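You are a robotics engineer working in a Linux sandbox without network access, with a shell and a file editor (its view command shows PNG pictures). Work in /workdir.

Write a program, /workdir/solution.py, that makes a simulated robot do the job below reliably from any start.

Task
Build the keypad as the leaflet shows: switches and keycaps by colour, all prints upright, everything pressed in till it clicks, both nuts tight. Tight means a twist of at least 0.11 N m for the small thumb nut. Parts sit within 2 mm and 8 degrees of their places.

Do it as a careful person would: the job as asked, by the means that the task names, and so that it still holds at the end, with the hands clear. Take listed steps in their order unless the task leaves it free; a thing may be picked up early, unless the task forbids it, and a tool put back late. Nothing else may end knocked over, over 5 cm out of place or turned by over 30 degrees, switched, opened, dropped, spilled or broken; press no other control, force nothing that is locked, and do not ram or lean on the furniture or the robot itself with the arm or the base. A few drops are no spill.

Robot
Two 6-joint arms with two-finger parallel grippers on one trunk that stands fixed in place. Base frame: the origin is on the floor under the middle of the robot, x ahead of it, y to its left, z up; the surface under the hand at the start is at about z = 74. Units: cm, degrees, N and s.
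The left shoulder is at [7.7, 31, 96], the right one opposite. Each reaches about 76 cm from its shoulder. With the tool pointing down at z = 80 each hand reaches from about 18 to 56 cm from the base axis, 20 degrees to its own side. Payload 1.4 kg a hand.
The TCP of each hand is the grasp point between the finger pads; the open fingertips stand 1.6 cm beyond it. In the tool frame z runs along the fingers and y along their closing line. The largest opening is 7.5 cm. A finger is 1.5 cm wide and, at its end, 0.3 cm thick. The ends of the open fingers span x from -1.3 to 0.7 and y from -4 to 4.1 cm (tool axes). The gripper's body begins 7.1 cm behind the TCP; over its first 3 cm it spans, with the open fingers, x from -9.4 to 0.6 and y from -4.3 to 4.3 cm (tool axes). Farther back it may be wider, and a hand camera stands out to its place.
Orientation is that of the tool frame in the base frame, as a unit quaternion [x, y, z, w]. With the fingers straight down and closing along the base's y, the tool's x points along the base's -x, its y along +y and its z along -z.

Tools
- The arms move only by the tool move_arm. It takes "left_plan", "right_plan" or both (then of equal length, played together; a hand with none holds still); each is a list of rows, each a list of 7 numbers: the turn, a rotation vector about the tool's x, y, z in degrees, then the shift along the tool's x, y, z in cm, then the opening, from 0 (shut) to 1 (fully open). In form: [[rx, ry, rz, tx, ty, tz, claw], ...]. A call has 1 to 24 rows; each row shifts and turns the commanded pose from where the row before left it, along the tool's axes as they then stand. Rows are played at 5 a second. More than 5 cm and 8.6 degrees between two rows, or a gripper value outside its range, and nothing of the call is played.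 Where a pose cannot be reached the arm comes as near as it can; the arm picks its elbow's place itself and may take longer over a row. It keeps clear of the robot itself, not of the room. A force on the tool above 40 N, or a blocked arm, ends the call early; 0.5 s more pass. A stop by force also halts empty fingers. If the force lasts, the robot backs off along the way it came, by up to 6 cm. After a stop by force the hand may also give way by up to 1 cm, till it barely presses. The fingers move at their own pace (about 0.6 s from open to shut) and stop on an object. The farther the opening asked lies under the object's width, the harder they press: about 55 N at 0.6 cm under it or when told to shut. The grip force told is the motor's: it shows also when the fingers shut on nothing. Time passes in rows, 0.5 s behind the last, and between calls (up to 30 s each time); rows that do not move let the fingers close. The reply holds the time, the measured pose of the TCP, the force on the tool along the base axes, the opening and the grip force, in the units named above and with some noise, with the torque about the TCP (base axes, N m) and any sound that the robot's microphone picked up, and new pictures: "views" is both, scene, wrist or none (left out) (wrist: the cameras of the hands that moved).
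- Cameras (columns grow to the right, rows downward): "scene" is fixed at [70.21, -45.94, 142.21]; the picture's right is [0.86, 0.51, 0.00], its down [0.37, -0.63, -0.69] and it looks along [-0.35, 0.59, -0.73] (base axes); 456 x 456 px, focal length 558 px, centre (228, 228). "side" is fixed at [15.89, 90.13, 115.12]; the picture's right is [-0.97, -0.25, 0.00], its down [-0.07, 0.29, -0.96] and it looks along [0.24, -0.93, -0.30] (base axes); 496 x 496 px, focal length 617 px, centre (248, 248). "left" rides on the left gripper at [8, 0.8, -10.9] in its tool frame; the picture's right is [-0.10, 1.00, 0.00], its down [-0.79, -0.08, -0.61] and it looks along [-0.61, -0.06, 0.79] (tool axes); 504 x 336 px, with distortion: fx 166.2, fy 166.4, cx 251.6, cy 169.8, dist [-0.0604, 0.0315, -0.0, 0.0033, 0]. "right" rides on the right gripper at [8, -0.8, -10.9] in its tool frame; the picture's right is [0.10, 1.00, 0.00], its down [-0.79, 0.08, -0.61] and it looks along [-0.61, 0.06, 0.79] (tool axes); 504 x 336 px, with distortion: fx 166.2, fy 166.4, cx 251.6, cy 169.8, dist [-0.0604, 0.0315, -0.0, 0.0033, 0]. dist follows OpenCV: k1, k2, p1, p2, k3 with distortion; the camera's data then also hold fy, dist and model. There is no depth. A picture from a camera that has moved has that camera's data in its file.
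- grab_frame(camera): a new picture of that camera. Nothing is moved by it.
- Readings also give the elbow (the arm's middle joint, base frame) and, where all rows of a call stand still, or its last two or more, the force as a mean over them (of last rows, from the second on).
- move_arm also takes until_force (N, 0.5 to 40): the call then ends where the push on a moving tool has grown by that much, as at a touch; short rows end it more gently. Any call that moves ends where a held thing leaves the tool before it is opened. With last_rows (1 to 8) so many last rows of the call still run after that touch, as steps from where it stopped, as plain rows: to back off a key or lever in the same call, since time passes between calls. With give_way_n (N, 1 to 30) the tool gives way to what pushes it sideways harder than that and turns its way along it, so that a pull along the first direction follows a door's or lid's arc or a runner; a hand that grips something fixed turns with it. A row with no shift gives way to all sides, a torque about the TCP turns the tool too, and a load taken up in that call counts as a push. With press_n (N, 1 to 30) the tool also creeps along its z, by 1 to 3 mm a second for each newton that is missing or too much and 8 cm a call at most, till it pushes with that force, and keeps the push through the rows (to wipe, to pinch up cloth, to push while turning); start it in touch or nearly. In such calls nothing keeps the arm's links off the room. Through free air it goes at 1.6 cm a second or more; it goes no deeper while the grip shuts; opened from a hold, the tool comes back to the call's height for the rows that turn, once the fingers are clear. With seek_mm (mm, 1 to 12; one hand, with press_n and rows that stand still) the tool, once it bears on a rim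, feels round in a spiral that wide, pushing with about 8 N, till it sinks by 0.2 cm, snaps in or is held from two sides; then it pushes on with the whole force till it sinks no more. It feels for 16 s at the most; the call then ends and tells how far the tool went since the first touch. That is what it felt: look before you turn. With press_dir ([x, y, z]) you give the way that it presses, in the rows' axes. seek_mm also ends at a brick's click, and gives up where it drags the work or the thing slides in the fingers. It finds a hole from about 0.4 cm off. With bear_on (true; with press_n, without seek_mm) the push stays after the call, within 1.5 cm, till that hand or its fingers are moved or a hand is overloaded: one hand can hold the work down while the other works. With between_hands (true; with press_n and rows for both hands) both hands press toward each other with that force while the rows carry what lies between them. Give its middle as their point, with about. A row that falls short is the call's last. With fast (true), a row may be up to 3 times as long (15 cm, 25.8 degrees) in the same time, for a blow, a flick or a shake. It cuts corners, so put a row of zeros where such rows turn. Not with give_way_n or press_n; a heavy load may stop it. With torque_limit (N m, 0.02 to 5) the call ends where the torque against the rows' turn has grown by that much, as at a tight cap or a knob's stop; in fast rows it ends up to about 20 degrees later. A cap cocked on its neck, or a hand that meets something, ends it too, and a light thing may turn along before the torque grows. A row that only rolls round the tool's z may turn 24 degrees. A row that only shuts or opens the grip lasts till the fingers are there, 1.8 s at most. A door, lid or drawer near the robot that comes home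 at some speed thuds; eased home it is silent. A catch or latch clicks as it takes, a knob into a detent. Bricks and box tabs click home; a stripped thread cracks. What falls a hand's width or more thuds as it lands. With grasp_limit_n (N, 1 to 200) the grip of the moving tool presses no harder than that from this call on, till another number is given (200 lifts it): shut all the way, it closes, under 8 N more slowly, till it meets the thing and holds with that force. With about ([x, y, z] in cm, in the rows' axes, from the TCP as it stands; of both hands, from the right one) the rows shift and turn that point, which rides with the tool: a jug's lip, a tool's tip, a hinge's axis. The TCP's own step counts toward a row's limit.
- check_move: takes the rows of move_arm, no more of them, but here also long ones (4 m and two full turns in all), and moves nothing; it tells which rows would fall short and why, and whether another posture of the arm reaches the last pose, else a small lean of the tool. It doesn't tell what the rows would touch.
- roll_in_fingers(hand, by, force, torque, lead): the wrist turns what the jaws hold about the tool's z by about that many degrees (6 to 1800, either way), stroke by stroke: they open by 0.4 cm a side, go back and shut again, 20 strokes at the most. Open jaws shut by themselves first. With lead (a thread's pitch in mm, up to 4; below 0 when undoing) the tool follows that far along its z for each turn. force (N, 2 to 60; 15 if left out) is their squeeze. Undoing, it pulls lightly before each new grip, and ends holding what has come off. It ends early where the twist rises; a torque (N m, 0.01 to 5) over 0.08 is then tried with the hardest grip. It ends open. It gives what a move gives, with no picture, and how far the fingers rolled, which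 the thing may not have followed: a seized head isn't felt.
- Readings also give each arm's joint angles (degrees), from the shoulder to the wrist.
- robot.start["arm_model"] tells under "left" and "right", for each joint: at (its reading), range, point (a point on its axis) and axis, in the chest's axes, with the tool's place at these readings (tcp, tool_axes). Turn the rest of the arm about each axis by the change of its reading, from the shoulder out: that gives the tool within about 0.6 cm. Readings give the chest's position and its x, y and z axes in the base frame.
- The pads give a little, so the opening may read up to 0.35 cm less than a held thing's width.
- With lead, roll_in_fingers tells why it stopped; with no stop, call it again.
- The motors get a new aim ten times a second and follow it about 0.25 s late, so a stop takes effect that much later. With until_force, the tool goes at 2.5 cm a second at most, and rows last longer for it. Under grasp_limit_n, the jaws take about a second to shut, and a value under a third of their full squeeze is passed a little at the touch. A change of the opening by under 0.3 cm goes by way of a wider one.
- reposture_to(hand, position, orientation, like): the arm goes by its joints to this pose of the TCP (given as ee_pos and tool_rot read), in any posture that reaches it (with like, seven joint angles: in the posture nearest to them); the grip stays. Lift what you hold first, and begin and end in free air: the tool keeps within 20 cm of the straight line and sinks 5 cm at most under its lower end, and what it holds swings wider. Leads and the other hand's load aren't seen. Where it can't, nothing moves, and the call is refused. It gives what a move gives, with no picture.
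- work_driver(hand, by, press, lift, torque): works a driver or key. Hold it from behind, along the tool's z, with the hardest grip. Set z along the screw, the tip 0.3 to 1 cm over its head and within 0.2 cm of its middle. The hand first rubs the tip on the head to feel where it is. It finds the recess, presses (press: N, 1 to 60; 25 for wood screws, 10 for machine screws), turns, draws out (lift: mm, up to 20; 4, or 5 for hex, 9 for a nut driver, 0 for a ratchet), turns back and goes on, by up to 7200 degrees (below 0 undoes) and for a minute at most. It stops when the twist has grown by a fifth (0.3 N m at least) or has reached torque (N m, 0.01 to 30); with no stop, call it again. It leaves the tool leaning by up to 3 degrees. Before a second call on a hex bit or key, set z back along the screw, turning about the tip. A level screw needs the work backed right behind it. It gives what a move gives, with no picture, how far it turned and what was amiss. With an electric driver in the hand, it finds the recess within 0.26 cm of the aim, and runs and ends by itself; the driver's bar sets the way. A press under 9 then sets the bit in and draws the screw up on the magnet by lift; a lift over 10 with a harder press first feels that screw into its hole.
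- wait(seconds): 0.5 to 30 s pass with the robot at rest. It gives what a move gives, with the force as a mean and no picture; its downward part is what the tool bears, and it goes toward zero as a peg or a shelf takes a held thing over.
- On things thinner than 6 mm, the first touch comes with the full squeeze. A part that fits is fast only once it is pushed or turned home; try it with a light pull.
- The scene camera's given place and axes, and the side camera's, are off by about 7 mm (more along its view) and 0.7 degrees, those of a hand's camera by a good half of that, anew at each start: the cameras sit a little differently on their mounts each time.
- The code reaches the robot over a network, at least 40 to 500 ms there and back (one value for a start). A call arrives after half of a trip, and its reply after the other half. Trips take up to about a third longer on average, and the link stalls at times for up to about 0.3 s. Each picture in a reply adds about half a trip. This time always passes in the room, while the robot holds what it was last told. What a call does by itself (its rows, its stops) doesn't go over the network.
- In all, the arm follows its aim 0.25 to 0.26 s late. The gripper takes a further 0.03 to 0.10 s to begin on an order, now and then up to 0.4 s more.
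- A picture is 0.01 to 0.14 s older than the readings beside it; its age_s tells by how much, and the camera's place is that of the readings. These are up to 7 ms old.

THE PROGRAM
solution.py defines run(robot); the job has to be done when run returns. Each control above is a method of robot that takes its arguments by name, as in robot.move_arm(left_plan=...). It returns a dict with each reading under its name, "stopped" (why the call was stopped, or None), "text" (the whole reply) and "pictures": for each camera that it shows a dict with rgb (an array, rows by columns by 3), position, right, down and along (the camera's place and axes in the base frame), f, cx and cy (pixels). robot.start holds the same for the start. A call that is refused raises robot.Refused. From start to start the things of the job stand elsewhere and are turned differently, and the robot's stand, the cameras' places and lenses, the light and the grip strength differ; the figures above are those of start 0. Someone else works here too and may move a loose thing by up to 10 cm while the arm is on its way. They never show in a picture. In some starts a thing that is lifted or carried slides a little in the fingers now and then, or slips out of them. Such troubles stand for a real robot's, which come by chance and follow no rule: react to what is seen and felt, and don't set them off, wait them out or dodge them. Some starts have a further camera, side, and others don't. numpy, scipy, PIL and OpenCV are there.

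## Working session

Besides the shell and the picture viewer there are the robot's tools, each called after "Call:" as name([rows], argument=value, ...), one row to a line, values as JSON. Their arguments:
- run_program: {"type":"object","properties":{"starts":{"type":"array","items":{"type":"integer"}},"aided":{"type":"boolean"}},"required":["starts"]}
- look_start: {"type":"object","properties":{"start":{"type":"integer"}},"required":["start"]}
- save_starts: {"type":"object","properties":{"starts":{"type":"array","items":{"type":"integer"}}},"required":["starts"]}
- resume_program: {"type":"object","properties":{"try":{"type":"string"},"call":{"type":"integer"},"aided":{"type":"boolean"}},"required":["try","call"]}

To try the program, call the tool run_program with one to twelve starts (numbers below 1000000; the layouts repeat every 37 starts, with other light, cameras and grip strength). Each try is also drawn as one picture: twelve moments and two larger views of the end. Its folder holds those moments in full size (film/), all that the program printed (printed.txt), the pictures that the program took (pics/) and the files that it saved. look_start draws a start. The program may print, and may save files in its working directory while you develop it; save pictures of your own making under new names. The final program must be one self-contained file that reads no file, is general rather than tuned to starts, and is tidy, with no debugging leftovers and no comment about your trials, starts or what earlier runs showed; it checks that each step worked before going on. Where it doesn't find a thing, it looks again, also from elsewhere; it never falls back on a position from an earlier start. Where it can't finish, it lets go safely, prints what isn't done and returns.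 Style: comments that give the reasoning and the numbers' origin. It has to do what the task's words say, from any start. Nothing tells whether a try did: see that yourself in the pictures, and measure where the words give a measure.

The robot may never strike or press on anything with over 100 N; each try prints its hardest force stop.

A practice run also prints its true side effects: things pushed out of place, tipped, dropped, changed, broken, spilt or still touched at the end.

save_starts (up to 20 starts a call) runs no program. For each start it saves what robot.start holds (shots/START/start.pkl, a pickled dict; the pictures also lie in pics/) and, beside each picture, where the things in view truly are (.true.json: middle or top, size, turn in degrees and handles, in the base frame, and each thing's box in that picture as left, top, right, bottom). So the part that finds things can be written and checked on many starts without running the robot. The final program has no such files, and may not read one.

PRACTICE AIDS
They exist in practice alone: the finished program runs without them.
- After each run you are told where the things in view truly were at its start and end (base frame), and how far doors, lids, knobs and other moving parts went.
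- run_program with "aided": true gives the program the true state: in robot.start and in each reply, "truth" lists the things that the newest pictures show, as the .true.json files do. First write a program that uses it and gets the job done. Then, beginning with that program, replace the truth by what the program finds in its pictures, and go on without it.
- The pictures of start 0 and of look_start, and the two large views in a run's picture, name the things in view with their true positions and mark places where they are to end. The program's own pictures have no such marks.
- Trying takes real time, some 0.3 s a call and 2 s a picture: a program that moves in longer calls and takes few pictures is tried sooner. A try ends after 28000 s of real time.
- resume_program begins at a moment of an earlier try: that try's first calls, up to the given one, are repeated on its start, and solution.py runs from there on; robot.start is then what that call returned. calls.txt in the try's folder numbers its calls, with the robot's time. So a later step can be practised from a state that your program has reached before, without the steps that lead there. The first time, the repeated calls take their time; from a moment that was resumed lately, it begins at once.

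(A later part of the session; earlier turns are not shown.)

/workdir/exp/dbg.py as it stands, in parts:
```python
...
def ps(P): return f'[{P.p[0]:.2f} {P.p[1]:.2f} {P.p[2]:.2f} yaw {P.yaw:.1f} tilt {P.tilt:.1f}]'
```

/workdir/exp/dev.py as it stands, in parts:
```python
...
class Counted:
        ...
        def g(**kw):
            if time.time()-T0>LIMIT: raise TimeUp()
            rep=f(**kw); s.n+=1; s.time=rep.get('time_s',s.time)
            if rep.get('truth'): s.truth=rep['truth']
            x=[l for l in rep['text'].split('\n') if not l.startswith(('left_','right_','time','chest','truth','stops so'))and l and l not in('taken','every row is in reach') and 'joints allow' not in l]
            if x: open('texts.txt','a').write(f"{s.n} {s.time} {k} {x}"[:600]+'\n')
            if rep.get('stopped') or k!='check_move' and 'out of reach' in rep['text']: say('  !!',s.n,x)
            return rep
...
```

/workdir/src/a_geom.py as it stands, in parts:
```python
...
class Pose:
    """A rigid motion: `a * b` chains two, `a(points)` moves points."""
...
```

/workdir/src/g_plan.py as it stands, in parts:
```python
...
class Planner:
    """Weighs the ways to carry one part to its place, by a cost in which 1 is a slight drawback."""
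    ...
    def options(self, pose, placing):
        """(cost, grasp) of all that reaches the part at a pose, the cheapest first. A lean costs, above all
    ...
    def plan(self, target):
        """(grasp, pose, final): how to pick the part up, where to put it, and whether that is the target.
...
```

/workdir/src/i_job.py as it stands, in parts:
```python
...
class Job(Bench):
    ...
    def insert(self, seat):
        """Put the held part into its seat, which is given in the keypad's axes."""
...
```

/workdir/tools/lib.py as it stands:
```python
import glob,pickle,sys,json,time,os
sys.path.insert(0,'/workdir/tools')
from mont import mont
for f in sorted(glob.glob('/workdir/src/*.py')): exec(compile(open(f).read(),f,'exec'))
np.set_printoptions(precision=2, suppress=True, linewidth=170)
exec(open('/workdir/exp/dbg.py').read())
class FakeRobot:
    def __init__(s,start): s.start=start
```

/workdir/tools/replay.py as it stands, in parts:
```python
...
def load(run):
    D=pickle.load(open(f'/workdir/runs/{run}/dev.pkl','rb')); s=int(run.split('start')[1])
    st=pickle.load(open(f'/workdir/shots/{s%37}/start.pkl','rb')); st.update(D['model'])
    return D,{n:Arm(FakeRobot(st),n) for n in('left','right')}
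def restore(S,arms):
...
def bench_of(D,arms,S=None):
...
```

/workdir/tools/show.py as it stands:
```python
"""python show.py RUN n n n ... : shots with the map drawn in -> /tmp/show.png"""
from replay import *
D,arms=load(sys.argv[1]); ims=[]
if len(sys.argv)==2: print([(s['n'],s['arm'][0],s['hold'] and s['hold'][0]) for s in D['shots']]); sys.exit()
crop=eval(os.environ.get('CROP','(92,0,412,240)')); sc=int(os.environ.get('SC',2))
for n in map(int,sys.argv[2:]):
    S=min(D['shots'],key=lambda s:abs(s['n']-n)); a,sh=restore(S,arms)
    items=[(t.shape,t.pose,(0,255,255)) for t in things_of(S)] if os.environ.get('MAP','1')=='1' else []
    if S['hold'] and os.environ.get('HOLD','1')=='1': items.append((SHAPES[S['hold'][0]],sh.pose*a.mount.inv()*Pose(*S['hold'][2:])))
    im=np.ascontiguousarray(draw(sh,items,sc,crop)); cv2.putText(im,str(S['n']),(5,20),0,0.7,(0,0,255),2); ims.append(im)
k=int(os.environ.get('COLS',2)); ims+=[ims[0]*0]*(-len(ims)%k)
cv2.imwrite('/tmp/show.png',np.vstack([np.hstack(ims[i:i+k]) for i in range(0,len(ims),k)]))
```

```bash
cd /workdir; awk '/^PART blue switch/{f=1} /^PART green switch/{f=0} f' runs/026_start74/log.txt | cut -c1-150 | head -48;  awk '/^PART yellow switch/{f=1} /^PART blue cap/{f=0} f' runs/026_start22/log.txt | cut -c1-150 | head -42
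```

```text
PART blue switch [33.47 25.07 74.00 yaw -0.8 tilt 0.0] votes [0.] [n 496 t 923 real 1608 cpu 49 loose 0]
  plan blue switch cost 0.00 left 0 0 (0, 0, 0) direct
  identify blue switch -> blue switch 0.81 votes [0.]
  lowered 0 [-0.23 -0.39 -0.16] [ 0.21 -0.21  0.05]
  lowered 1 [ 0.   -0.16 -0.06] [-0.02 -0.03  0.08]
  grip 1.43  off [ 0.01 -0.03 -0.08] F [-0.5 -0.5  0.9]
  in hand  0.83 0.83 24 [-0.04  0.01 -0.25] [ 0.01 -0.01 -0.  ]
  pad [35.58 3.74 74.04 yaw -76.8 tilt 0.2] (0.78, 121) slip [-0.   -0.04  0.01] [ 0.01  0.03 -0.05] [n 514 t 946 real 1637 cpu 50 loose 0]
  in hand WIDE 0.41 0.53 21 [  0.22 -36.33   0.01] [ 0.23 -0.01  0.01]
  pad [35.55 3.71 74.04 yaw -76.9 tilt 0.2] (0.84, 211) slip [ 0.02  0.06 -0.02] [ 0.02  0.03 -0.08] [n 516 t 950 real 1642 cpu 50 loose 0]
  in hand  0.59 0.59 17 [-0.3  -0.01  0.3 ] [-0.01 -0.01 -0.  ]
  pad [35.59 3.73 74.04 yaw -76.8 tilt 0.2] (0.74, 117) slip [-0.01  0.04 -0.04] [-0.03 -0.04 -0.03] [n 518 t 954 real 1648 cpu 50 loose 0]
   ref aim [-0.34 -0.08] at [-0.38  0.14 -0.25] F 4.40 
   tap aim [0. 0.] at [-0.08 -0.03 -0.3 ] F 4.50 
   press sunk 0.23 of 0.45 F [-1.4  0.1  9.4] 
   tap aim [0.02 0.03] at [-0.07  0.01 -0.3 ] F 5.00 
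   press sunk 0.23 of 0.45 F [-0.9  0.6  9.9] 
   tap aim [0.05 0.  ] at [-0.05  0.01 -0.29] F 4.10 
   press sunk 0.22 of 0.45 F [-0.8 -0.1  9.2] 
   tap aim [0.08 0.  ] at [-0.03  0.02 -0.26] F 5.60 
   press sunk 0.19 of 0.45 F [-0.1  0.1  8.6] 
   tap aim [ 0.08 -0.03] at [-0.03  0.02 -0.27] F 5.20 
   press sunk 0.19 of 0.45 F [-0.3 -0.2 10.7] 
   tap aim [ 0.08 -0.03] at [-0.02  0.01 -0.27] F 6.50 
   press sunk 0.19 of 0.45 F [-0.3  0.   9. ] 
   tap aim [ 0.1  -0.03] at [-0.    0.03 -0.26] F 5.90 
   press sunk 0.19 of 0.45 F [-1.2 -0.7  9.5] 
   tap aim [ 0.08 -0.05] at [-0.03 -0.   -0.26] F 6.00 
   press sunk 0.19 of 0.45 F [ 0.2 -1.8  8.7] 
   tap aim [ 0.1  -0.05] at [ 0.01  0.02 -0.27] F 5.90 
   press sunk 0.20 of 0.45 F [-0.4 -0.3  9.4] 
   tap aim [ 0.08 -0.08] at [ 0.01  0.01 -0.26] F 6.50 
   press sunk 0.20 of 0.45 F [-1.1  0.   9.3] 
   tap aim [ 0.08 -0.08] at [-0.01  0.02 -0.27] F 4.50 
   press sunk 0.20 of 0.45 F [-0.2 -0.3  9.8] 
   tap aim [ 0.1  -0.08] at [ 0.02  0.02 -0.26] F 5.80 
   press sunk 0.19 of 0.45 F [-0.1 -0.7  9.2] 
   tap aim [ 0.08 -0.1 ] at [ 0.01 -0.   -0.27] F 6.30 
   press sunk 0.19 of 0.45 F [ 0.8 -1.5  9.4] 
  pad [35.55 3.73 74.04 yaw -76.9 tilt 0.2] (0.88, 223) slip [-0.02  0.04 -0.04] [-0.01  0.02 -0.1 ] [n 553 t 1006 real 1865 cpu 51 loose 0]
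  in hand  0.61 0.61 17 [ 0.06 -0.08 -0.22] [ 0.01 -0.01  0.  ]
  pad [35.59 3.75 74.04 yaw -76.8 tilt 0.2] (0.68, 107) slip [-0.06  0.03 -0.1 ] [-0.04 -0.05 -0.03] [n 555 t 1010 real 1870 cpu 51 loose 0]
   ref aim [-0.34 -0.08] at [-0.28 -0.03 -0.14] F 7.00 
   tap aim [ 0.08 -0.1 ] at [ 0.07 -0.13 -0.1 ] F 6.20 
   tap aim [0.12 0.05] at [-0.02  0.03 -0.26] F 6.00 
   press sunk 0.17 of 0.45 F [-1.5 -1.2  9. ] 
   tap aim [0.12 0.05] at [ 0.01  0.04 -0.24] F 5.90 
   tap aim [0.15 0.03] at [ 0.02  0.05 -0.25] F 5.60 
PART yellow switch [35.14 35.37 73.99 yaw -37.2 tilt 0.1] votes [0.] [n 608 t 1249 real 2095 cpu 72 loose 0]
  plan yellow switch cost 0.00 left 0 0 (0, 0, 0) direct
  identify yellow switch -> yellow switch 0.96 votes [0.]
  lowered 0 [ 0.21 -0.44 -0.1 ] [0.33 0.01 0.14]
  lowered 1 [ 0.03 -0.26  0.01] [0.14 0.   0.05]
  grip 1.45  off [-0.12  0.09 -0.05] F [-0.5 -0.1  0.1]
  in hand  0.93 0.93 27 [ 0.11  0.38 -0.24] [ 0.1  -0.01 -0.  ]
  pad [35.48 13.40 74.04 yaw -89.1 tilt 0.1] (0.87, 126) slip [0.02 0.   0.09] [ 0.03  0.03 -0.02] [n 624 t 1274 real 2126 cpu 73 loose 0]
  in hand  0.83 0.83 24 [ 0.06  0.14 -0.16] [-0.    0.01  0.  ]
   ref aim [-0.35 -0.01] at [-0.4   0.11 -0.23] F 5.00 
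   tap aim [0. 0.] at [-0.03 -0.07 -0.07] F 4.80 
   tap aim [0.02 0.03] at [ 0.02 -0.01 -0.3 ] F 4.60 
   press sunk 0.24 of 0.45 F [-0.7  0.7  7.7] 
   tap aim [-0.02  0.07] at [ 0.03  0.09 -0.31] F 3.80 
   press sunk 0.25 of 0.45 F [-1.2  1.1  9.1] 
   tap aim [-0.08  0.03] at [-0.09  0.11 -0.12] F 5.40 
   tap aim [-0.08  0.  ] at [-0.13  0.13 -0.11] F 6.70 
   tap aim [ 0.1  -0.03] at [ 0.08  0.05 -0.32] F 4.30 
   press sunk 0.27 of 0.45 F [-1.4  0.1  8. ] 
   tap aim [-0.1  -0.03] at [-0.01  0.05 -0.28] F 5.00 
   press sunk 0.27 of 0.45 F [-1.7  1.   7.6] 
   tap aim [-0.1  -0.05] at [ 0.01  0.09 -0.29] F 3.80 
   press sunk 0.24 of 0.45 F [-2.   0.7  7.6] 
   tap aim [-0.1  -0.05] at [ 0.    0.03 -0.29] F 4.10 
   press sunk 0.24 of 0.45 F [-1.3  1.1  8.1] 
   tap aim [-0.12 -0.05] at [-0.1   0.1  -0.13] F 6.30 
   tap aim [ 0.08 -0.1 ] at [ 0.05  0.04 -0.31] F 5.00 
   press sunk 0.24 of 0.45 F [-1.8  1.6  6.9] 
   tap aim [-0.12 -0.05] at [-0.19  0.08 -0.11] F 5.10 
   tap aim [ 0.08 -0.1 ] at [ 0.   -0.05 -0.32] F 5.40 
   press sunk 0.24 of 0.45 F [-1.4  1.2  7.4] 
  pad [35.47 13.41 74.04 yaw -88.7 tilt 0.1] (0.92, 210) slip [0.11 0.1  0.07] [ 0.01  0.06 -0.02] [n 654 t 1328 real 2298 cpu 73 loose 0]
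  in hand  0.83 0.83 24 [0.03 0.45 0.39] [ 0.01  0.01 -0.  ]
  pad [35.47 13.41 74.04 yaw -89.2 tilt 0.1] (0.76, 115) slip [-0.02 -0.04 -0.17] [-0.05 -0.07 -0.02] [n 656 t 1332 real 2305 cpu 74 loose 0]
   ref aim [-0.35 -0.01] at [-0.4   0.04 -0.15] F 6.10 
   tap aim [-0.12 -0.07] at [-0.21  0.01 -0.08] F 7.90 
   tap aim [ 0.1 -0.1] at [-0.01 -0.05 -0.25] F 5.60 
   press sunk 0.20 of 0.45 F [-2.2  1.   7.7] 
   tap aim [ 0.12 -0.1 ] at [-0.    0.01 -0.24] F 4.80 
   tap aim [ 0.12 -0.1 ] at [ 0.05  0.04 -0.25] F 5.20 
   tap aim [ 0.12 -0.1 ] at [ 0.18 -0.06 -0.09] F 5.30 
   tap aim [-0.12 -0.1 ] at [ 0.14 -0.16 -0.08] F 6.20 
```

```bash
cd /workdir; cat tools/taps.py; python tools/taps.py 026 2>&1 | tail -60 | cut -c1-190
```

```text
"""one line per series of taps, in level tool axes (x toward the camera)"""
import sys,glob,pickle,numpy as np
np.set_printoptions(precision=2,suppress=True,linewidth=170,floatmode='fixed')
def series(run):
  for d in sorted(glob.glob(f'/workdir/runs/{run}_start*')):
    try: T=pickle.load(open(d+'/dev.pkl','rb'))['taps']
    except Exception as e: continue
    G=[]
    for t in T:
        if isinstance(t,str): G[-1]['ok']=True; continue
        if not G or G[-1]['ok'] or t[6] or t[0]!=G[-1]['t'][-1][0] or np.linalg.norm(t[2]-G[-1]['t'][-1][2])>1e-6 and not G[-1]['t'][-1][6]: G.append(dict(t=[],ok=False))
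        G[-1]['t'].append(t)
    for g in G:
        name,arm,p,R,_,PR=g['t'][0][:6]
        y=R[:,1].copy(); y[2]=0; y/=np.linalg.norm(y); x=np.cross(y,[0,0,-1.]); A=np.c_[x,y,[0,0,1]]
        W=np.array([t[4][3:]+t[2]-p for t in g['t']])
        yield dict(start=d.split('start')[1],name=name,kind=name.split()[-1],arm=arm,ok=g['ok'],L=W@A,P=W@PR,rot=np.degrees([t[4][:3]@A for t in g['t']]),lean=np.degrees(np.arcsin(R[:,2]@x)),head=np.degrees(np.arctan2(*(x@PR)[1::-1])),shift=(g['t'][-1][2]-p)@A)
if __name__=='__main__':
  least=int(sys.argv[2]) if len(sys.argv)>2 else 0
  for s in sorted(series(sys.argv[1]),key=lambda s:s['kind']):
    L=s['L']; m=L[:-1] if s['ok'] and len(L)>1 else L
    if len(L)>least: print(f"{s['start']:>3} {s['name'][:11]:11s} {s['arm'][0]} lean {s['lean']:3.0f} cam {s['head']:4.0f} n {len(L):2d} dz0 {L[0,2]:.2f} dz {np.median(m[:,2]):.2f}",('in %s pad %s'%(L[-1,:2],s['P'][-1,:2])) if s['ok'] else 'FAIL',s['rot'][-1].round(1))
 71 nut         l lean  -0 cam  -30 n  4 dz0 -0.17 dz -0.18 in [-0.09 -0.09] pad [-0.03  0.13] [ 0.20 -0.10 -0.20]
 74 nut         l lean   0 cam  180 n  3 dz0 -0.19 dz -0.21 in [-0.04  0.09] pad [0.04 0.10] [ 0.00  0.20 -0.10]
 74 nut         r lean   0 cam -150 n 10 dz0 -0.05 dz -0.07 in [-0.04  0.01] pad [0.03 0.03] [-0.00 -0.20  0.10]
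 81 nut         l lean -32 cam  -30 n  3 dz0 -0.33 dz -0.18 in [0.09 0.09] pad [ 0.04 -0.13] [-0.20  0.50 -0.10]
 81 nut         r lean -24 cam   60 n 14 dz0 -0.05 dz -0.04 FAIL [ 0.20 -0.30 -0.10]
 81 nut         r lean -24 cam   60 n  2 dz0 -0.09 dz -0.09 in [-0.05 -0.07] pad [-0.09 -0.01] [ 0.00 -0.80 -0.20]
 14 plate       r lean  15 cam    0 n 10 dz0 -0.00 dz -0.00 in [-0.10  0.09] pad [-0.10 -0.09] [-0.40 -0.10 -0.10]
 17 plate       r lean  -8 cam   -0 n  7 dz0 -0.48 dz -0.04 in [-0.06  0.18] pad [-0.06 -0.18] [ 0.00  0.50 -0.00]
 22 plate       r lean -16 cam   -0 n  8 dz0 0.02 dz 0.02 in [ 0.08 -0.14] pad [0.08 0.14] [-0.00  0.20 -0.10]
 24 plate       r lean  -0 cam    0 n  3 dz0 0.01 dz -0.08 in [0.06 0.04] pad [ 0.06 -0.04] [-0.20  0.30 -0.30]
 28 plate       l lean -24 cam  180 n  2 dz0 0.03 dz 0.03 in [-0.08 -0.04] pad [ 0.08 -0.04] [ 0.20  0.10 -0.00]
 31 plate       l lean  18 cam -180 n 14 dz0 -0.05 dz -0.06 in [-0.12 -0.01] pad [ 0.13 -0.01] [-0.10 -0.40 -0.10]
 47 plate       l lean   0 cam  180 n  2 dz0 -0.08 dz -0.08 in [-0.07 -0.06] pad [ 0.08 -0.06] [ 0.40  0.10 -0.10]
 53 plate       l lean  -3 cam -180 n  2 dz0 -0.02 dz -0.02 in [-0.02 -0.01] pad [ 0.02 -0.01] [0.10 0.10 0.00]
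 71 plate       r lean  16 cam    0 n  2 dz0 0.60 dz 0.60 in [-0.02 -0.03] pad [-0.02  0.03] [ 0.20  0.50 -0.10]
 74 plate       r lean  -1 cam    0 n  2 dz0 0.02 dz 0.02 in [-0.02  0.10] pad [-0.02 -0.10] [-0.30  0.20  0.00]
 81 plate       l lean -31 cam    0 n 10 dz0 0.13 dz 0.12 in [-0.08  0.02] pad [-0.08 -0.02] [-0.00 -0.10  0.20]
 81 plate       l lean -16 cam    0 n  2 dz0 0.07 dz 0.07 in [-0.06  0.17] pad [-0.06 -0.17] [0.10 0.20 0.10]
 14 blue switch l lean   0 cam -180 n 14 dz0 -0.09 dz -0.09 in [0.22 0.11] pad [-0.22  0.11] [-0.10  0.10  0.10]
 14 green switc r lean  -0 cam   -1 n  2 dz0 -0.05 dz -0.05 in [-0.00 -0.02] pad [0.00 0.02] [-0.20  0.50  0.00]
 14 yellow swit l lean  -8 cam  179 n 10 dz0 -0.08 dz -0.07 in [0.13 0.08] pad [-0.13  0.08] [-0.10 -0.20 -0.00]
 17 blue switch l lean   0 cam -179 n  6 dz0 -0.18 dz -0.17 in [ 0.03 -0.10] pad [-0.03 -0.10] [ 0.30  0.40 -0.20]
 17 green switc l lean  -0 cam -180 n  9 dz0 -0.09 dz -0.05 in [ 0.15 -0.01] pad [-0.15 -0.01] [ 0.50  0.00 -0.20]
 17 yellow swit l lean  -0 cam -179 n  5 dz0 0.05 dz 0.06 in [ 0.16 -0.05] pad [-0.16 -0.06] [ 0.20  0.10 -0.20]
 22 blue switch l lean  -0 cam -179 n  3 dz0 -0.13 dz -0.15 in [0.02 0.01] pad [-0.02  0.01] [ 0.70  0.30 -0.20]
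 22 green switc l lean   0 cam  180 n  2 dz0 -0.18 dz -0.18 in [-0.02 -0.00] pad [0.02 0.00] [0.80 0.50 0.20]
 22 yellow swit l lean  -0 cam  180 n 14 dz0 -0.23 dz -0.42 FAIL [ 0.50  0.50 -0.10]
 22 yellow swit l lean  -1 cam -180 n 14 dz0 -0.15 dz -0.30 FAIL [-0.10  0.30  0.30]
 22 yellow swit l lean  -1 cam -180 n 14 dz0 -0.09 dz -0.16 FAIL [0.00 0.30 0.00]
 22 yellow swit l lean  -0 cam  180 n  5 dz0 -0.12 dz -0.12 in [ 0.07 -0.00] pad [-0.07 -0.00] [ 0.60  0.50 -0.10]
 24 blue switch l lean  -0 cam -180 n  2 dz0 -0.22 dz -0.22 in [-0.14 -0.07] pad [ 0.14 -0.06] [ 1.30  1.40 -0.10]
 24 green switc l lean   0 cam -180 n  6 dz0 -0.04 dz -0.06 in [0.14 0.08] pad [-0.14  0.08] [0.80 1.30 0.00]
 24 yellow swit l lean  -0 cam  180 n  3 dz0 0.05 dz 0.07 in [ 0.06 -0.02] pad [-0.06 -0.02] [1.40 1.00 0.10]
 28 blue switch l lean  -0 cam -180 n  4 dz0 -0.01 dz 0.01 in [0.15 0.00] pad [-0.15  0.01] [ 0.10  0.50 -0.20]
 28 green switc l lean  -0 cam  180 n  8 dz0 -0.18 dz -0.16 in [0.05 0.03] pad [-0.05  0.03] [ 0.00  0.10 -0.20]
 28 yellow swit l lean  -0 cam -180 n  4 dz0 0.01 dz 0.00 in [0.11 0.04] pad [-0.11  0.04] [ 0.10  0.20 -0.00]
 31 blue switch l lean   0 cam  180 n  8 dz0 -0.19 dz -0.21 in [ 0.02 -0.03] pad [-0.02 -0.03] [ 0.10  0.00 -0.20]
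 31 green switc l lean  -0 cam  180 n  5 dz0 -0.10 dz -0.11 in [0.17 0.01] pad [-0.16  0.01] [ 0.50  0.10 -0.10]
 31 yellow swit l lean  -0 cam  180 n  2 dz0 -0.11 dz -0.11 in [-0.10 -0.17] pad [ 0.10 -0.17] [ 0.40  0.40 -0.10]
 47 blue switch l lean   8 cam  180 n  7 dz0 0.01 dz 0.02 in [ 0.15 -0.05] pad [-0.15 -0.05] [-0.40 -0.00 -0.30]
 47 green switc l lean  -0 cam  180 n  2 dz0 -0.20 dz -0.20 in [-0.00 -0.08] pad [ 0.00 -0.08] [-0.70  0.10  0.10]
 47 yellow swit l lean  -0 cam -179 n  3 dz0 -0.06 dz -0.03 in [ 0.12 -0.03] pad [-0.12 -0.03] [-0.70 -0.40 -0.20]
 53 blue switch l lean  -0 cam  180 n  2 dz0 -0.22 dz -0.22 in [-0.11 -0.06] pad [ 0.11 -0.06] [ 0.20 -0.10  0.00]
 53 green switc l lean  -0 cam  179 n  5 dz0 -0.09 dz -0.07 in [ 0.03 -0.04] pad [-0.03 -0.04] [ 0.20  0.20 -0.30]
 53 yellow swit l lean  -0 cam -180 n  7 dz0 0.01 dz 0.02 in [ 0.19 -0.01] pad [-0.19 -0.01] [0.30 0.30 0.10]
 71 blue switch l lean -16 cam   -0 n  2 dz0 -0.17 dz -0.17 in [0.06 0.02] pad [ 0.06 -0.02] [ 0.10  0.20 -0.00]
 71 green switc r lean  -0 cam  179 n  2 dz0 -0.30 dz -0.30 FAIL [ 0.00  0.20 -0.20]
 71 green switc r lean  -0 cam  179 n  5 dz0 -0.12 dz -0.14 in [-0.08  0.02] pad [0.08 0.02] [-0.00 -0.20  0.10]
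 71 yellow swit l lean -16 cam   -0 n  2 dz0 -0.05 dz -0.05 in [ 0.07 -0.05] pad [0.07 0.05] [ 0.40 -0.10  0.20]
 74 blue switch l lean   0 cam -180 n 14 dz0 -0.25 dz -0.42 FAIL [-0.20 -0.30  0.10]
 74 blue switch l lean   0 cam  180 n 14 dz0 -0.14 dz -0.28 FAIL [-0.20 -0.30 -0.10]
 74 blue switch l lean   0 cam  180 n 14 dz0 -0.07 dz -0.24 FAIL [-0.30 -0.10  0.10]
 74 blue switch l lean   0 cam  180 n  6 dz0 -0.11 dz -0.11 in [0.10 0.12] pad [-0.10  0.12] [-0.20  0.20  0.10]
 74 green switc l lean  -0 cam  180 n  3 dz0 -0.29 dz -0.41 in [-0.17 -0.21] pad [ 0.17 -0.21] [-0.10 -0.10  0.10]
 74 yellow swit l lean  16 cam  180 n  2 dz0 -0.40 dz -0.37 FAIL [-0.20  0.20 -0.30]
 74 yellow swit l lean  16 cam  180 n 12 dz0 -0.17 dz -0.18 FAIL [-0.00 -0.10 -0.10]
 74 yellow swit l lean  16 cam -180 n  2 dz0 0.29 dz 0.29 in [ 0.16 -0.05] pad [-0.16 -0.05] [-0.10  0.20 -0.10]
 81 blue switch l lean -16 cam   -1 n  2 dz0 -0.10 dz -0.10 in [-0.08 -0.03] pad [-0.08  0.03] [ 0.20 -0.30 -0.10]
 81 green switc l lean -16 cam   -0 n  6 dz0 -0.09 dz -0.06 in [ 0.10 -0.02] pad [0.09 0.02] [ 0.10 -0.00  0.00]
 81 yellow swit l lean  -8 cam   -1 n  9 dz0 -0.08 dz -0.07 in [ 0.09 -0.15] pad [0.09 0.15] [0.30 0.10 0.00]
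```

```bash
cd /workdir; for s in 24 31; do grep -A7 "^SCREW" runs/026_start$s/log.txt | tail -16 | cut -c1-170; done; echo; grep -h "   back" runs/026_start{14,17,47,53}/log.txt | awk 'NR%3==1' | cut -c1-80 | head -30; grep -h "^SCREW" runs/026_start*/log.txt | cut -c1-24 | sort | uniq -c
```

```text
SCREW left 0 232 [n 543 t 898 real 1677 cpu 79 loose 0]
  lowered 0 [-0.27 -0.13  0.06] [ 0.1  -0.13  0.07]
  !! 549 ['stopped in row 19 (left hand): the torque grew by the amount asked; the commanded pose is now the measured one']
  stopped 2000 stopped in row 19 (left hand): the torque grew by the amount asked; the commanded pose is now the measured one T [-0.1, -0.07, 0.0]  [n 549 t 912 real 1709
  !! 553 ['stopped in row 5 (left hand): the torque grew by the amount asked; the commanded pose is now the measured one']
  twist stopped in row 5 (left hand): the torque grew by the amount asked; the commanded pose is now the measured one T [-0.01, -0.08, 0.04] at -3.32 
  TRUTH [('small thumb nut', [-7.4, -1.5], 2.4, 170, 0)] base [36.  -2.2] -90
  tight [n 556 t 920 real 1725 cpu 79 loose 0]
SCREW right 0 240 [n 560 t 926 real 1733 cpu 80 loose 0]
  lowered 0 [ 0.17 -0.22 -0.13] [ 0.12  0.05 -0.05]
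   turned 2232 w 1.41 [-0.01  0.21  0.01] -0.58 T [-0.06, -0.05, -0.02]  [n 569 t 949 real 1790 cpu 81 loose 0]
   back [ 0.11  0.19 -0.2 ] offset [0.  0.  0.3]
   turned 2464 w 1.43 [-0.01  0.17 -0.08] -1.02 T [-0.13, -0.07, 0.04]  [n 575 t 969 real 1847 cpu 81 loose 0]
   back [ 0.03  0.04 -0.08] offset [0.07 0.11 0.18]
  !! 579 ['stopped in row 7 (right hand): the torque grew by the amount asked; the commanded pose is now the measured one']
  stopped 2464 stopped in row 7 (right hand): the torque grew by the amount asked; the commanded pose is now the measured one T [0.11, -0.09, -0.04]  [n 579 t 977 real 18
  stopped 1392 None T [-0.03, -0.02, -0.03]  [n 361 t 663 real 1205 cpu 56 loose 0]
  TRUTH [('small thumb nut', [7.4, -1.4], 2.6, -134, 0)] base [42.4 10.2] -90
SCREW right 0 240 [n 365 t 666 real 1218 cpu 58 loose 0]
  lowered 0 [-0.03  0.04  0.28] [-0.03  0.05  0.02]
   turned 1624 w 1.43 [0.03 0.06 0.55] -0.63 T [-0.1, -0.05, -0.01]  [n 372 t 683 real 1253 cpu 58 loose 0]
   back [-0.74  0.3   0.34] offset [0.  0.  0.3]
  stopped 1624 None T [0.03, -0.03, -0.03]  [n 374 t 688 real 1266 cpu 58 loose 0]
  TRUTH [('small thumb nut', [7.4, -1.4], 2.6, 0, 0)] base [42.4 10.2] -90
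SCREW right 0 240 [n 378 t 691 real 1277 cpu 60 loose 0]
  lowered 0 [ 0.38 -0.05 -0.01] [-0.    0.05  0.12]
  lowered 1 [0.05 0.02 0.  ] [ 0.02 -0.09  0.1 ]
   turned 1856 w 1.43 [ 0.07 -0.06  0.4 ] -0.85 T [0.01, 0.02, 0.05]  [n 387 t 710 real 1311 cpu 60 loose 0]
   back [-0.04 -0.65  0.37] offset [0.  0.  0.3]
  stopped 1856 None T [0.01, 0.02, 0.01]  [n 389 t 714 real 1325 cpu 60 loose 0]
  TRUTH [('small thumb nut', [7.4, -1.4], 2.5, 136, 0)] base [42.4 10.2] -90
GAVE UP nut brass the nut does not get tight

   back [0.18 0.04 0.22] offset [0.  0.  0.3]
   back [0.07 0.08 0.01] offset [ 0.16 -0.07  0.53]
   back [ 0.01  0.03 -0.04] offset [ 0.15 -0.12  0.57]
   back [-0.01  0.31  0.01] offset [0.  0.  0.3]
   back [-0.09 -0.03 -0.01] offset [0.01 0.3  0.31]
   back [-0.06  0.01 -0.15] offset [-0.01  0.34  0.37]
   back [ 0.13 -0.07  0.06] offset [0.  0.  0.3]
   back [-0.02 -0.04  0.07] offset [ 0.11 -0.11  0.26]
   back [0.01 0.08 0.1 ] offset [ 0.11 -0.12  0.27]
   back [ 0.1  -0.12  0.09] offset [0.  0.  0.3]
   back [-0.03 -0.13  0.04] offset [ 0.07 -0.04  0.47]
   back [ 0.01  0.02 -0.06] offset [ 0.04 -0.18  0.44]
   back [0.   0.07 0.2 ] offset [0.  0.  0.3]
   back [-0.14  0.1   0.08] offset [0.15 0.01 0.46]
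   back [0.06 0.02 0.1 ] offset [0.12 0.05 0.4 ]
   back [-0.17 -0.14  0.22] offset [0.  0.  0.3]
   back [0.1  0.04 0.22] offset [-0.2   0.04  0.6 ]
   back [ 0.16 -0.1   0.1 ] offset [-0.12  0.17  0.6 ]
   back [ 0.02  0.01 -0.1 ] offset [0.  0.  0.3]
   back [-0.08  0.03  0.02] offset [ 0.16 -0.04  0.27]
   back [-0.01  0.1  -0.09] offset [ 0.13 -0.1   0.27]
   back [0.23 0.22 0.24] offset [0.  0.  0.3]
   back [-0.    0.02  0.01] offset [0.27 0.02 0.55]
   back [-0.    0.01  0.03] offset [0.28 0.02 0.6 ]
      1 SCREW left 0 232 [n 120 
      1 SCREW left 0 232 [n 126 
      1 SCREW left 0 232 [n 138 
      1 SCREW left 0 232 [n 163 
      1 SCREW left 0 232 [n 274 
      1 SCREW left 0 232 [n 434 
      1 SCREW left 0 232 [n 463 
      1 SCREW left 0 232 [n 507 
      1 SCREW left 0 232 [n 543 
      1 SCREW left 0 240 [n 123 
      1 SCREW left 0 240 [n 127 
      1 SCREW left 0 240 [n 153 
      1 SCREW left 0 240 [n 162 
      1 SCREW left 0 240 [n 187 
      1 SCREW left 0 240 [n 263 
      1 SCREW left 0 240 [n 307 
      1 SCREW left 0 240 [n 312 
      1 SCREW left 0 240 [n 479 
      1 SCREW left 0 240 [n 491 
      1 SCREW left 32 136 [n 160
      1 SCREW right 0 232 [n 215
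      1 SCREW right 0 232 [n 221
      1 SCREW right 0 232 [n 457
      1 SCREW right 0 240 [n 215
      1 SCREW right 0 240 [n 242
      1 SCREW right 0 240 [n 259
      1 SCREW right 0 240 [n 273
      1 SCREW right 0 240 [n 276
      1 SCREW right 0 240 [n 286
      1 SCREW right 0 240 [n 289
      1 SCREW right 0 240 [n 292
      1 SCREW right 0 240 [n 307
      1 SCREW right 0 240 [n 310
      1 SCREW right 0 240 [n 324
      1 SCREW right 0 240 [n 327
      1 SCREW right 0 240 [n 338
      1 SCREW right 0 240 [n 343
      1 SCREW right 0 240 [n 352
      1 SCREW right 0 240 [n 361
      1 SCREW right 0 240 [n 365
      1 SCREW right 0 240 [n 378
      1 SCREW right 0 240 [n 481
      1 SCREW right 0 240 [n 496
      1 SCREW right 0 240 [n 519
      1 SCREW right 0 240 [n 560
      1 SCREW right 8 224 [n 176
      1 SCREW right 8 232 [n 258
```

```bash
cd /workdir; grep -c "slipped" runs/02[2-6]_start*/log.txt | grep -v ":0"; grep -h "slipped" runs/02[2-6]_start*/log.txt | cut -c1-110; grep -l "left the tool" runs/02[2-6]_start*/texts.txt; grep -h "thud" runs/02[2-6]_start*/texts.txt | cut -c1-150 | head; grep -h "  twist\|  stopped" runs/026_start*/log.txt | cut -c1-150 | grep -v None | head -24
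```

```text
runs/022_start6/log.txt:1
runs/022_start7/log.txt:1
runs/025_start19/log.txt:1
runs/025_start22/log.txt:1
runs/025_start24/log.txt:2
runs/025_start47/log.txt:3
runs/025_start71/log.txt:1
runs/025_start74/log.txt:2
  TROUBLE the plate has slipped [n 68 t 129 real 142 cpu 15]
  TROUBLE the blue cap has slipped [n 317 t 512 real 649 cpu 29]
  TROUBLE the nut has slipped [n 357 t 609 real 1384 cpu 47]
  TROUBLE the green cap has slipped [n 630 t 1210 real 2343 cpu 86]
  TROUBLE the controller has slipped [n 461 t 816 real 1757 cpu 52]
  TROUBLE the controller has slipped [n 520 t 886 real 1875 cpu 57]
  TROUBLE the nut has slipped [n 123 t 210 real 333 cpu 24]
  TROUBLE the controller has slipped [n 481 t 867 real 1930 cpu 46]
  TROUBLE the blue cap has slipped [n 1357 t 2192 real 5775 cpu 74]
  TROUBLE the controller has slipped [n 477 t 794 real 1690 cpu 47]
  TROUBLE the controller has slipped [n 458 t 832 real 1715 cpu 42]
  TROUBLE the controller has slipped [n 520 t 925 real 1886 cpu 50]
runs/022_start5/texts.txt
runs/022_start6/texts.txt
runs/022_start7/texts.txt
runs/025_start22/texts.txt
runs/025_start28/texts.txt
runs/026_start31/texts.txt
  stopped 2016 stopped in row 6 (left hand): the torque grew by the amount asked; the commanded pose is now the measured one T [-0.03, -0.07, 0.04]  [
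  twist stopped in row 4 (left hand): the torque grew by the amount asked; the commanded pose is now the measured one T [0.07, 0.05, -0.02] at 15.14 
  stopped 2016 stopped in row 20 (right hand): the torque grew by the amount asked; the commanded pose is now the measured one T [0.0, -0.02, 0.0]  [n
  twist stopped in row 4 (right hand): the torque grew by the amount asked; the commanded pose is now the measured one T [-0.05, 0.02, -0.03] at 14.81
  stopped 2000 stopped in row 18 (left hand): the torque grew by the amount asked; the commanded pose is now the measured one T [0.0, -0.07, 0.0]  [n 
  twist stopped in row 9 (left hand): the torque grew by the amount asked; the commanded pose is now the measured one T [0.0, -0.04, 0.06] at -10.80 
  stopped 2000 stopped in row 21 (right hand): the torque grew by the amount asked; the commanded pose is now the measured one T [0.1, 0.01, 0.05]  [n
  twist stopped in row 6 (right hand): the torque grew by the amount asked; the commanded pose is now the measured one T [0.08, -0.02, 0.05] at -6.29 
  stopped 2088 stopped in row 17 (left hand): the torque grew by the amount asked; the commanded pose is now the measured one T [0.02, -0.1, -0.01]  [
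  twist stopped in row 8 (left hand): the torque grew by the amount asked; the commanded pose is now the measured one T [-0.03, -0.16, -0.07] at 5.62 
  stopped 2088 stopped in row 20 (left hand): the torque grew by the amount asked; the commanded pose is now the measured one T [-0.03, 0.07, -0.03]  
  twist stopped in row 4 (left hand): the torque grew by the amount asked; the commanded pose is now the measured one T [-0.03, 0.19, -0.04] at 14.61 
  stopped 2088 stopped in row 5 (left hand): the torque grew by the amount asked; the commanded pose is now the measured one T [-0.08, -0.06, 0.03]  [
  twist stopped in row 4 (left hand): the torque grew by the amount asked; the commanded pose is now the measured one T [0.01, 0.05, -0.03] at 14.54 
  stopped 2088 stopped in row 24 (left hand): the torque grew by the amount asked; the commanded pose is now the measured one T [-0.03, -0.03, -0.04] 
  twist stopped in row 4 (left hand): the torque grew by the amount asked; the commanded pose is now the measured one T [0.06, 0.02, -0.03] at 15.05 
  stopped 2000 stopped in row 18 (left hand): the torque grew by the amount asked; the commanded pose is now the measured one T [0.07, -0.06, 0.0]  [n
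  twist stopped in row 4 (left hand): the torque grew by the amount asked; the commanded pose is now the measured one T [0.05, -0.03, 0.02] at -1.42 
  stopped 2000 stopped in row 18 (right hand): the torque grew by the amount asked; the commanded pose is now the measured one T [-0.07, -0.14, 0.01] 
  stopped 2000 stopped in row 4 (right hand): the torque grew by the amount asked; the commanded pose is now the measured one T [0.26, 0.01, -0.05]  [
  twist stopped in row 4 (right hand): the torque grew by the amount asked; the commanded pose is now the measured one T [-0.04, 0.09, 0.0] at -1.28 
  stopped 2016 stopped in row 7 (left hand): the torque grew by the amount asked; the commanded pose is now the measured one T [-0.01, -0.01, 0.06]  [
  twist stopped in row 4 (left hand): the torque grew by the amount asked; the commanded pose is now the measured one T [0.05, 0.06, -0.06] at 14.69 
  stopped 2000 stopped in row 19 (left hand): the torque grew by the amount asked; the commanded pose is now the measured one T [-0.1, -0.07, 0.0]  [n
```

```bash
cd /workdir; for r in 022_start5 022_start6 022_start7 025_start22 025_start28 026_start31; do echo "== $r"; grep "left the tool" runs/$r/texts.txt | cut -c1-220;  grep -B3 -A9 "left the tool" runs/$r/log.txt | cut -c1-170 | head -16; done
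```

```text
== 022_start5
45 90.0 move_arm ['stopped in row 7 (left hand): the held thing left the tool; the commanded pose is now the measured one']
  lowered 1 [-0.25 -0.34  0.04] [ 0.09 -0.04  0.02]
  grip 5.48  off [-0.06  0.09 -0.01] F [-0.7  0.2  0.1]
  in hand  0.83 0.83 151 [-0.32 -0.15  0.3 ] [ 0.03 -0.   -0.02]
  !! 45 ['stopped in row 7 (left hand): the held thing left the tool; the commanded pose is now the measured one']
  TROUBLE the left arm was stopped on its way [n 45 t 90 real 96 cpu 11]
  search board green [42.7  10.53 82.53] 0
  adopt board [37.94 16.77 75.21 yaw -75.5 tilt 0.6]
PART board [37.94 16.77 75.21 yaw -75.5 tilt 0.6] votes [0.] [n 52 t 98 real 106 cpu 12]
  plan board cost 4.82 left 0 8 0 direct
  lowered 0 [ 0.   -0.    0.02] [ 0.09  0.03 -0.02]
  grip 5.48  off [0.01 0.1  0.02] F [-0.1  0.   0.8]
  in hand  0.86 0.85 156 [ 0.12  0.2  -0.07] [ 0.01 -0.01 -0.03]
  pad [51.32 8.27 74.03 yaw -92.3 tilt 0.1] (0.65, 93) slip [ 0.16 -0.07  0.09] [0.05 0.04 0.01] [n 63 t 115 real 125 cpu 14]
== 022_start6
68 129.3 move_arm ['stopped in row 1 (right hand): the held thing left the tool; the commanded pose is now the measured one']
  plan plate cost 6.39 right 180 24 0 direct
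  lowered 0 [ 0.05 -0.27  0.04] [0.09 0.06 0.06]
  grip 5.50 table off [-0.13 -0.14  0.14] F [-2.3 -0.5  2.8]
  !! 68 ['stopped in row 1 (right hand): the held thing left the tool; the commanded pose is now the measured one']
  TROUBLE the plate has slipped [n 68 t 129 real 142 cpu 15]
  search plate white [ 57.15 -13.92  78.83] 0
  adopt plate [57.06 -13.41 74.09 yaw -100.9 tilt 0.2]
PART plate [57.06 -13.41 74.09 yaw -100.9 tilt 0.2] votes [0.] [n 75 t 140 real 153 cpu 16]
  plan plate cost 4.59 right 0 -16 0 direct
  lowered 3 [-0.18 -0.25  0.17] [0.05 0.04 0.03]
  grip 5.54 table off [-0.    0.11  0.08] F [-0.5  0.8  3.9]
  in hand  0.97 0.98 292 [ 0.07 -0.26 -0.46] [ 0.03 -0.    0.1 ]
  pad [46.99 -6.88 74.04 yaw -91.1 tilt 0.0] (0.88, 206) slip [-0.15 -0.18 -0.05] [ 0.06 -0.14  0.01] [n 90 t 164 real 176 cpu 18]
== 022_start7
423 671.1 move_arm ['stopped in row 7 (left hand): the held thing left the tool; the commanded pose is now the measured one']
  lowered 3 [-0.02 -0.17  0.11] [ 0.01 -0.03  0.1 ]
  grip 1.85  off [ 0.01  0.03 -0.1 ] F [-1.9  0.9  1.1]
  in hand  0.79 0.75 23 [ 0.12 -0.07  0.04] [ 0.04  0.01 -0.01]
  !! 423 ['stopped in row 7 (left hand): the held thing left the tool; the commanded pose is now the measured one']
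  TROUBLE the left arm was stopped on its way [n 423 t 671 real 836 cpu 41]
  search knob black [48.66  4.46 82.34] 0
  adopt knob [51.52 2.42 74.00 yaw -0.0 tilt 0.0] 1.11
  adopt red cap [51.29 -11.17 74.00 yaw -32.1 tilt 0.0] 1.04
PART knob [51.52 2.42 74.00 yaw -0.0 tilt 0.0] votes [0.] [n 430 t 680 real 847 cpu 42]
  plan knob cost 1.47 left 210 -8 0 direct
  identify knob -> knob 0.95 votes [0.]
  lowered 0 [ 0.13 -0.01 -0.  ] [ 0.16 -0.05  0.05]
  grip 1.85  off [ 0.12  0.12 -0.04] F [ 0.2  0.1 -0.2]
== 025_start22
76 172.2 move_arm ['stopped in row 13 (left hand): the held thing left the tool; the commanded pose is now the measured one']
269 591.6 move_arm ['stopped in row 9 (left hand): the held thing left the tool; the commanded pose is now the measured one']
  plan board cost 21.55 left 240 -32 (-6.0, 1.5, 0) ('via', '[35.80 13.56 75.72 yaw 1.1 tilt 0.1]', 'left', 0, 0, 4)
  lowered 0 [-0.14  0.27  0.19] [ 0.03  0.02 -0.03]
  grip 0.56  off [-0.01  0.01  0.04] F [0.2 0.3 0.4]
  !! 76 ['stopped in row 13 (left hand): the held thing left the tool; the commanded pose is now the measured one']
  TROUBLE the left arm was stopped on its way [n 76 t 172 real 258 cpu 41]
  search board green [28.23 17.54 83.53] 0
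  adopt board [22.78 22.75 75.21 yaw 112.7 tilt 4.1]
PART board [22.78 22.75 75.21 yaw 112.7 tilt 4.1] votes [0.] [n 83 t 183 real 273 cpu 42]
  plan board cost 3.71 left 180 -8 (0, 0, 0) direct
  lowered 0 [-0.25  0.3   0.04] [-0.08  0.04 -0.  ]
  grip 5.48  off [ 0.06 -0.07  0.01] F [-0.7 -0.4  1.1]
  in hand  0.86 0.86 133 [-0.14 -0.18 -0.21] [-0.11  0.01 -0.1 ]
  pad [35.83 13.49 74.04 yaw -89.0 tilt 0.1] (0.67, 82) slip [-0.14 -0.06 -0.08] [0.01 0.02 0.06] [n 95 t 208 real 313 cpu 45]
--
  lowered 0 [-0.12  0.   -0.17] [-0.06 -0.01 -0.04]
  grip 1.45  off [-0.02 -0.06  0.04] F [0.3 0.1 0.8]
== 025_start28
46 91.2 move_arm ['stopped in row 11 (left hand): the held thing left the tool; the commanded pose is now the measured one']
  lowered 0 [-0.    0.04 -0.17] [ 0.11 -0.1  -0.01]
  grip 5.49  off [-0.04  0.13  0.01] F [0.1 0.2 3.3]
  in hand  0.81 0.81 87 [-0.13  0.35 -0.63] [-0.03  0.04 -0.01]
  !! 46 ['stopped in row 11 (left hand): the held thing left the tool; the commanded pose is now the measured one']
  TROUBLE the left arm was stopped on its way [n 46 t 91 real 147 cpu 14]
  search board green [34.04  8.   81.57] 0
  adopt board [34.34 5.18 74.05 yaw -78.7 tilt 0.3]
PART board [34.34 5.18 74.05 yaw -78.7 tilt 0.3] votes [0.] [n 53 t 99 real 162 cpu 15]
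  plan board cost 6.98 left 0 0 (-4, 0, 0) direct
  lowered 0 [-0.08 -0.12  0.06] [-0.04 -0.02 -0.05]
  grip 5.47 table off [ 0.01 -0.06  0.32] F [-0.2 -0.3  2.6]
  in hand  0.85 0.85 100 [-0.63  0.54  0.23] [ 0.09 -0.02 -0.01]
  pad [41.76 4.86 74.05 yaw -86.6 tilt 0.1] (0.74, 93) slip [0.02 0.01 0.12] [0.07 0.06 0.  ] [n 66 t 118 real 193 cpu 19]
== 026_start31
75 142.1 move_arm ['stopped in row 10 (left hand): the held thing left the tool; the commanded pose is now the measured one']
  lowered 0 [-0.27 -0.14 -0.15] [ 0.1  -0.09 -0.03]
  grip 5.51  off [0.06 0.13 0.04] F [-0.6  0.6  3. ]
  in hand  0.90 0.90 277 [ 0.26 -0.26  0.27] [-0.06 -0.    0.03]
  !! 75 ['stopped in row 10 (left hand): the held thing left the tool; the commanded pose is now the measured one']
  TROUBLE the left arm was stopped on its way [n 75 t 142 real 231 cpu 22 loose 0]
  search plate white [37.63  2.98 82.4 ] 0
  adopt plate [38.61 -5.87 75.17 yaw -157.5 tilt 9.5]
  adopt orange cap [68.83 -2.27 74.00 yaw -9.5 tilt 0.0] 0.74
PART plate [38.61 -5.87 75.17 yaw -157.5 tilt 9.5] votes [0.] [n 82 t 151 real 244 cpu 24 loose 0]
  plan plate cost 3.77 left 0 -16 (0, 0, 0) direct
  lowered 0 [-0.52 -0.07  0.34] [ 0.07 -0.1   0.23]
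  lowered 1 [-0.05  0.04  0.04] [-0.06  0.03  0.07]
  grip 5.53  off [-0.03 -0.06 -0.07] F [ 0.1 -0.5 -0.9]
```

```bash
cd /workdir/tools; sed -i "s/Arm(FakeRobot(st),n)/Arm(FakeRobot(st),n,Ear())/" replay.py; grep -n "text" /workdir/shots/0/start.pkl | head -1; cat > /tmp/p19.py <<'E'
import sys; sys.path.insert(0,'/workdir/tools')
from replay import *
os.chdir('/tmp')
D,arms=load('026_start19'); b=bench_of(D,arms)
for t in b.world.things: print(t.name,ps(t.pose))
th=[t for t in b.world.things if t.kind=='board'][0]
P=Planner(b,th); picks=P.options(th.upright,False); print(len(picks),[(round(c,1),g.arm.name,g.heading,g.lean,tuple(g.handle)[4:]) for c,g in picks[:12]])
tg=b.pad.pose*Pose([0,0,1.77]); pl=P.options(tg,True); print(len(pl),[(round(c,1),g.arm.name,g.heading,g.lean,tuple(g.handle)[4:]) for c,g in pl[:8]])
print(P.plan(tg))
E
python /tmp/p19.py; tail -12 /workdir/runs/026_start19/calls.txt | cut -c1-200; python show.py 026_start19 40 48 50 51
```

```text
plate [34.29 -18.50 75.18 yaw -3.5 tilt 0.8]
board [26.60 12.80 75.04 yaw -96.0 tilt 20.2]
base [48.12 -2.78 74.04 yaw 81.1 tilt 0.2]
controller [53.02 13.87 73.99 yaw 79.8 tilt 0.0]
orange cap [45.91 -16.19 73.99 yaw 67.5 tilt 0.0]
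red cap [51.75 -23.61 73.99 yaw 8.6 tilt 0.0]
red switch [37.55 18.10 74.01 yaw -3.9 tilt 0.0]
orange switch [40.66 5.41 73.97 yaw 67.2 tilt 0.0]
display [57.62 4.23 73.98 yaw 72.6 tilt 0.0]
yellow switch [49.19 17.71 74.00 yaw 87.0 tilt 0.0]
blue cap [57.09 -11.80 74.00 yaw 15.8 tilt 0.0]
green switch [42.43 9.73 73.99 yaw 32.9 tilt 0.0]
white switch [34.97 4.83 73.98 yaw 83.0 tilt 0.0]
knob [34.11 -2.40 74.02 yaw 0.0 tilt 0.0]
nut [55.05 19.65 74.01 yaw -0.0 tilt 0.0]
blue switch [43.88 16.35 74.00 yaw -5.5 tilt 0.0]
nut [57.67 -22.61 74.01 yaw 0.0 tilt 0.0]
yellow cap [29.71 -1.40 74.02 yaw 20.4 tilt 0.0]
knob [56.16 -1.93 74.00 yaw -0.0 tilt 0.0]
184 [(np.float64(5.8), 'left', 180, -24, (-6.0, 1.5, 0)), (np.float64(6.1), 'left', 180, -16, (-6.0, 1.5, 0)), (np.float64(6.3), 'left', 30, -24, (-6.0, 1.5, 0)), (np.float64(6.3), 'left', 150, -24, (-6.0, 1.5, 0)), (np.float64(6.3), 'left', 0, -16, (-6.0, 1.5, 0)), (np.float64(6.4), 'left', 60, -32, (-6.0, 1.5, 0)), (np.float64(6.5), 'left', 180, -16, (-4, 0, 0)), (np.float64(6.5), 'left', 0, 24, (-6.0, 1.5, 0)), (np.float64(6.5), 'right', 180, 24, (-6.0, 1.5, 0)), (np.float64(6.5), 'left', 30, -32, (-6.0, 1.5, 0)), (np.float64(6.5), 'left', 120, -32, (-6.0, 1.5, 0)), (np.float64(6.5), 'left', 0, 16, (-6.0, 1.5, 0))]
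28 [(np.float64(5.2), 'right', 0, 8, (-4, 0, 0)), (np.float64(5.3), 'right', 0, 8, (0, 0, 0)), (np.float64(5.4), 'right', 0, 0, (-4, 0, 0)), (np.float64(5.5), 'right', 0, 16, (0, 0, 0)), (np.float64(6.0), 'right', 0, 16, (-4, 0, 0)), (np.float64(6.5), 'right', 0, 24, (0, 0, 0)), (np.float64(6.6), 'left', 180, 24, (0, 0, 0)), (np.float64(6.6), 'right', 0, 32, (0, 0, 0))]
(<lib.Grasp object at 0x7f3a328005f0>, <lib.Pose object at 0x7f3a32819250>, False)
41 90.3 s move_arm
42 91.1 s move_arm
43 91.8 s move_arm
44 92.6 s move_arm
45 94.0 s move_arm
46 95.3 s move_arm
47 96.7 s move_arm
48 97.8 s move_arm
49 97.9 s check_move
50 101.0 s move_arm
51 101.8 s move_arm
52 112.7 s move_armgrep: /workdir/shots/0/start.pkl: binary file matches
```

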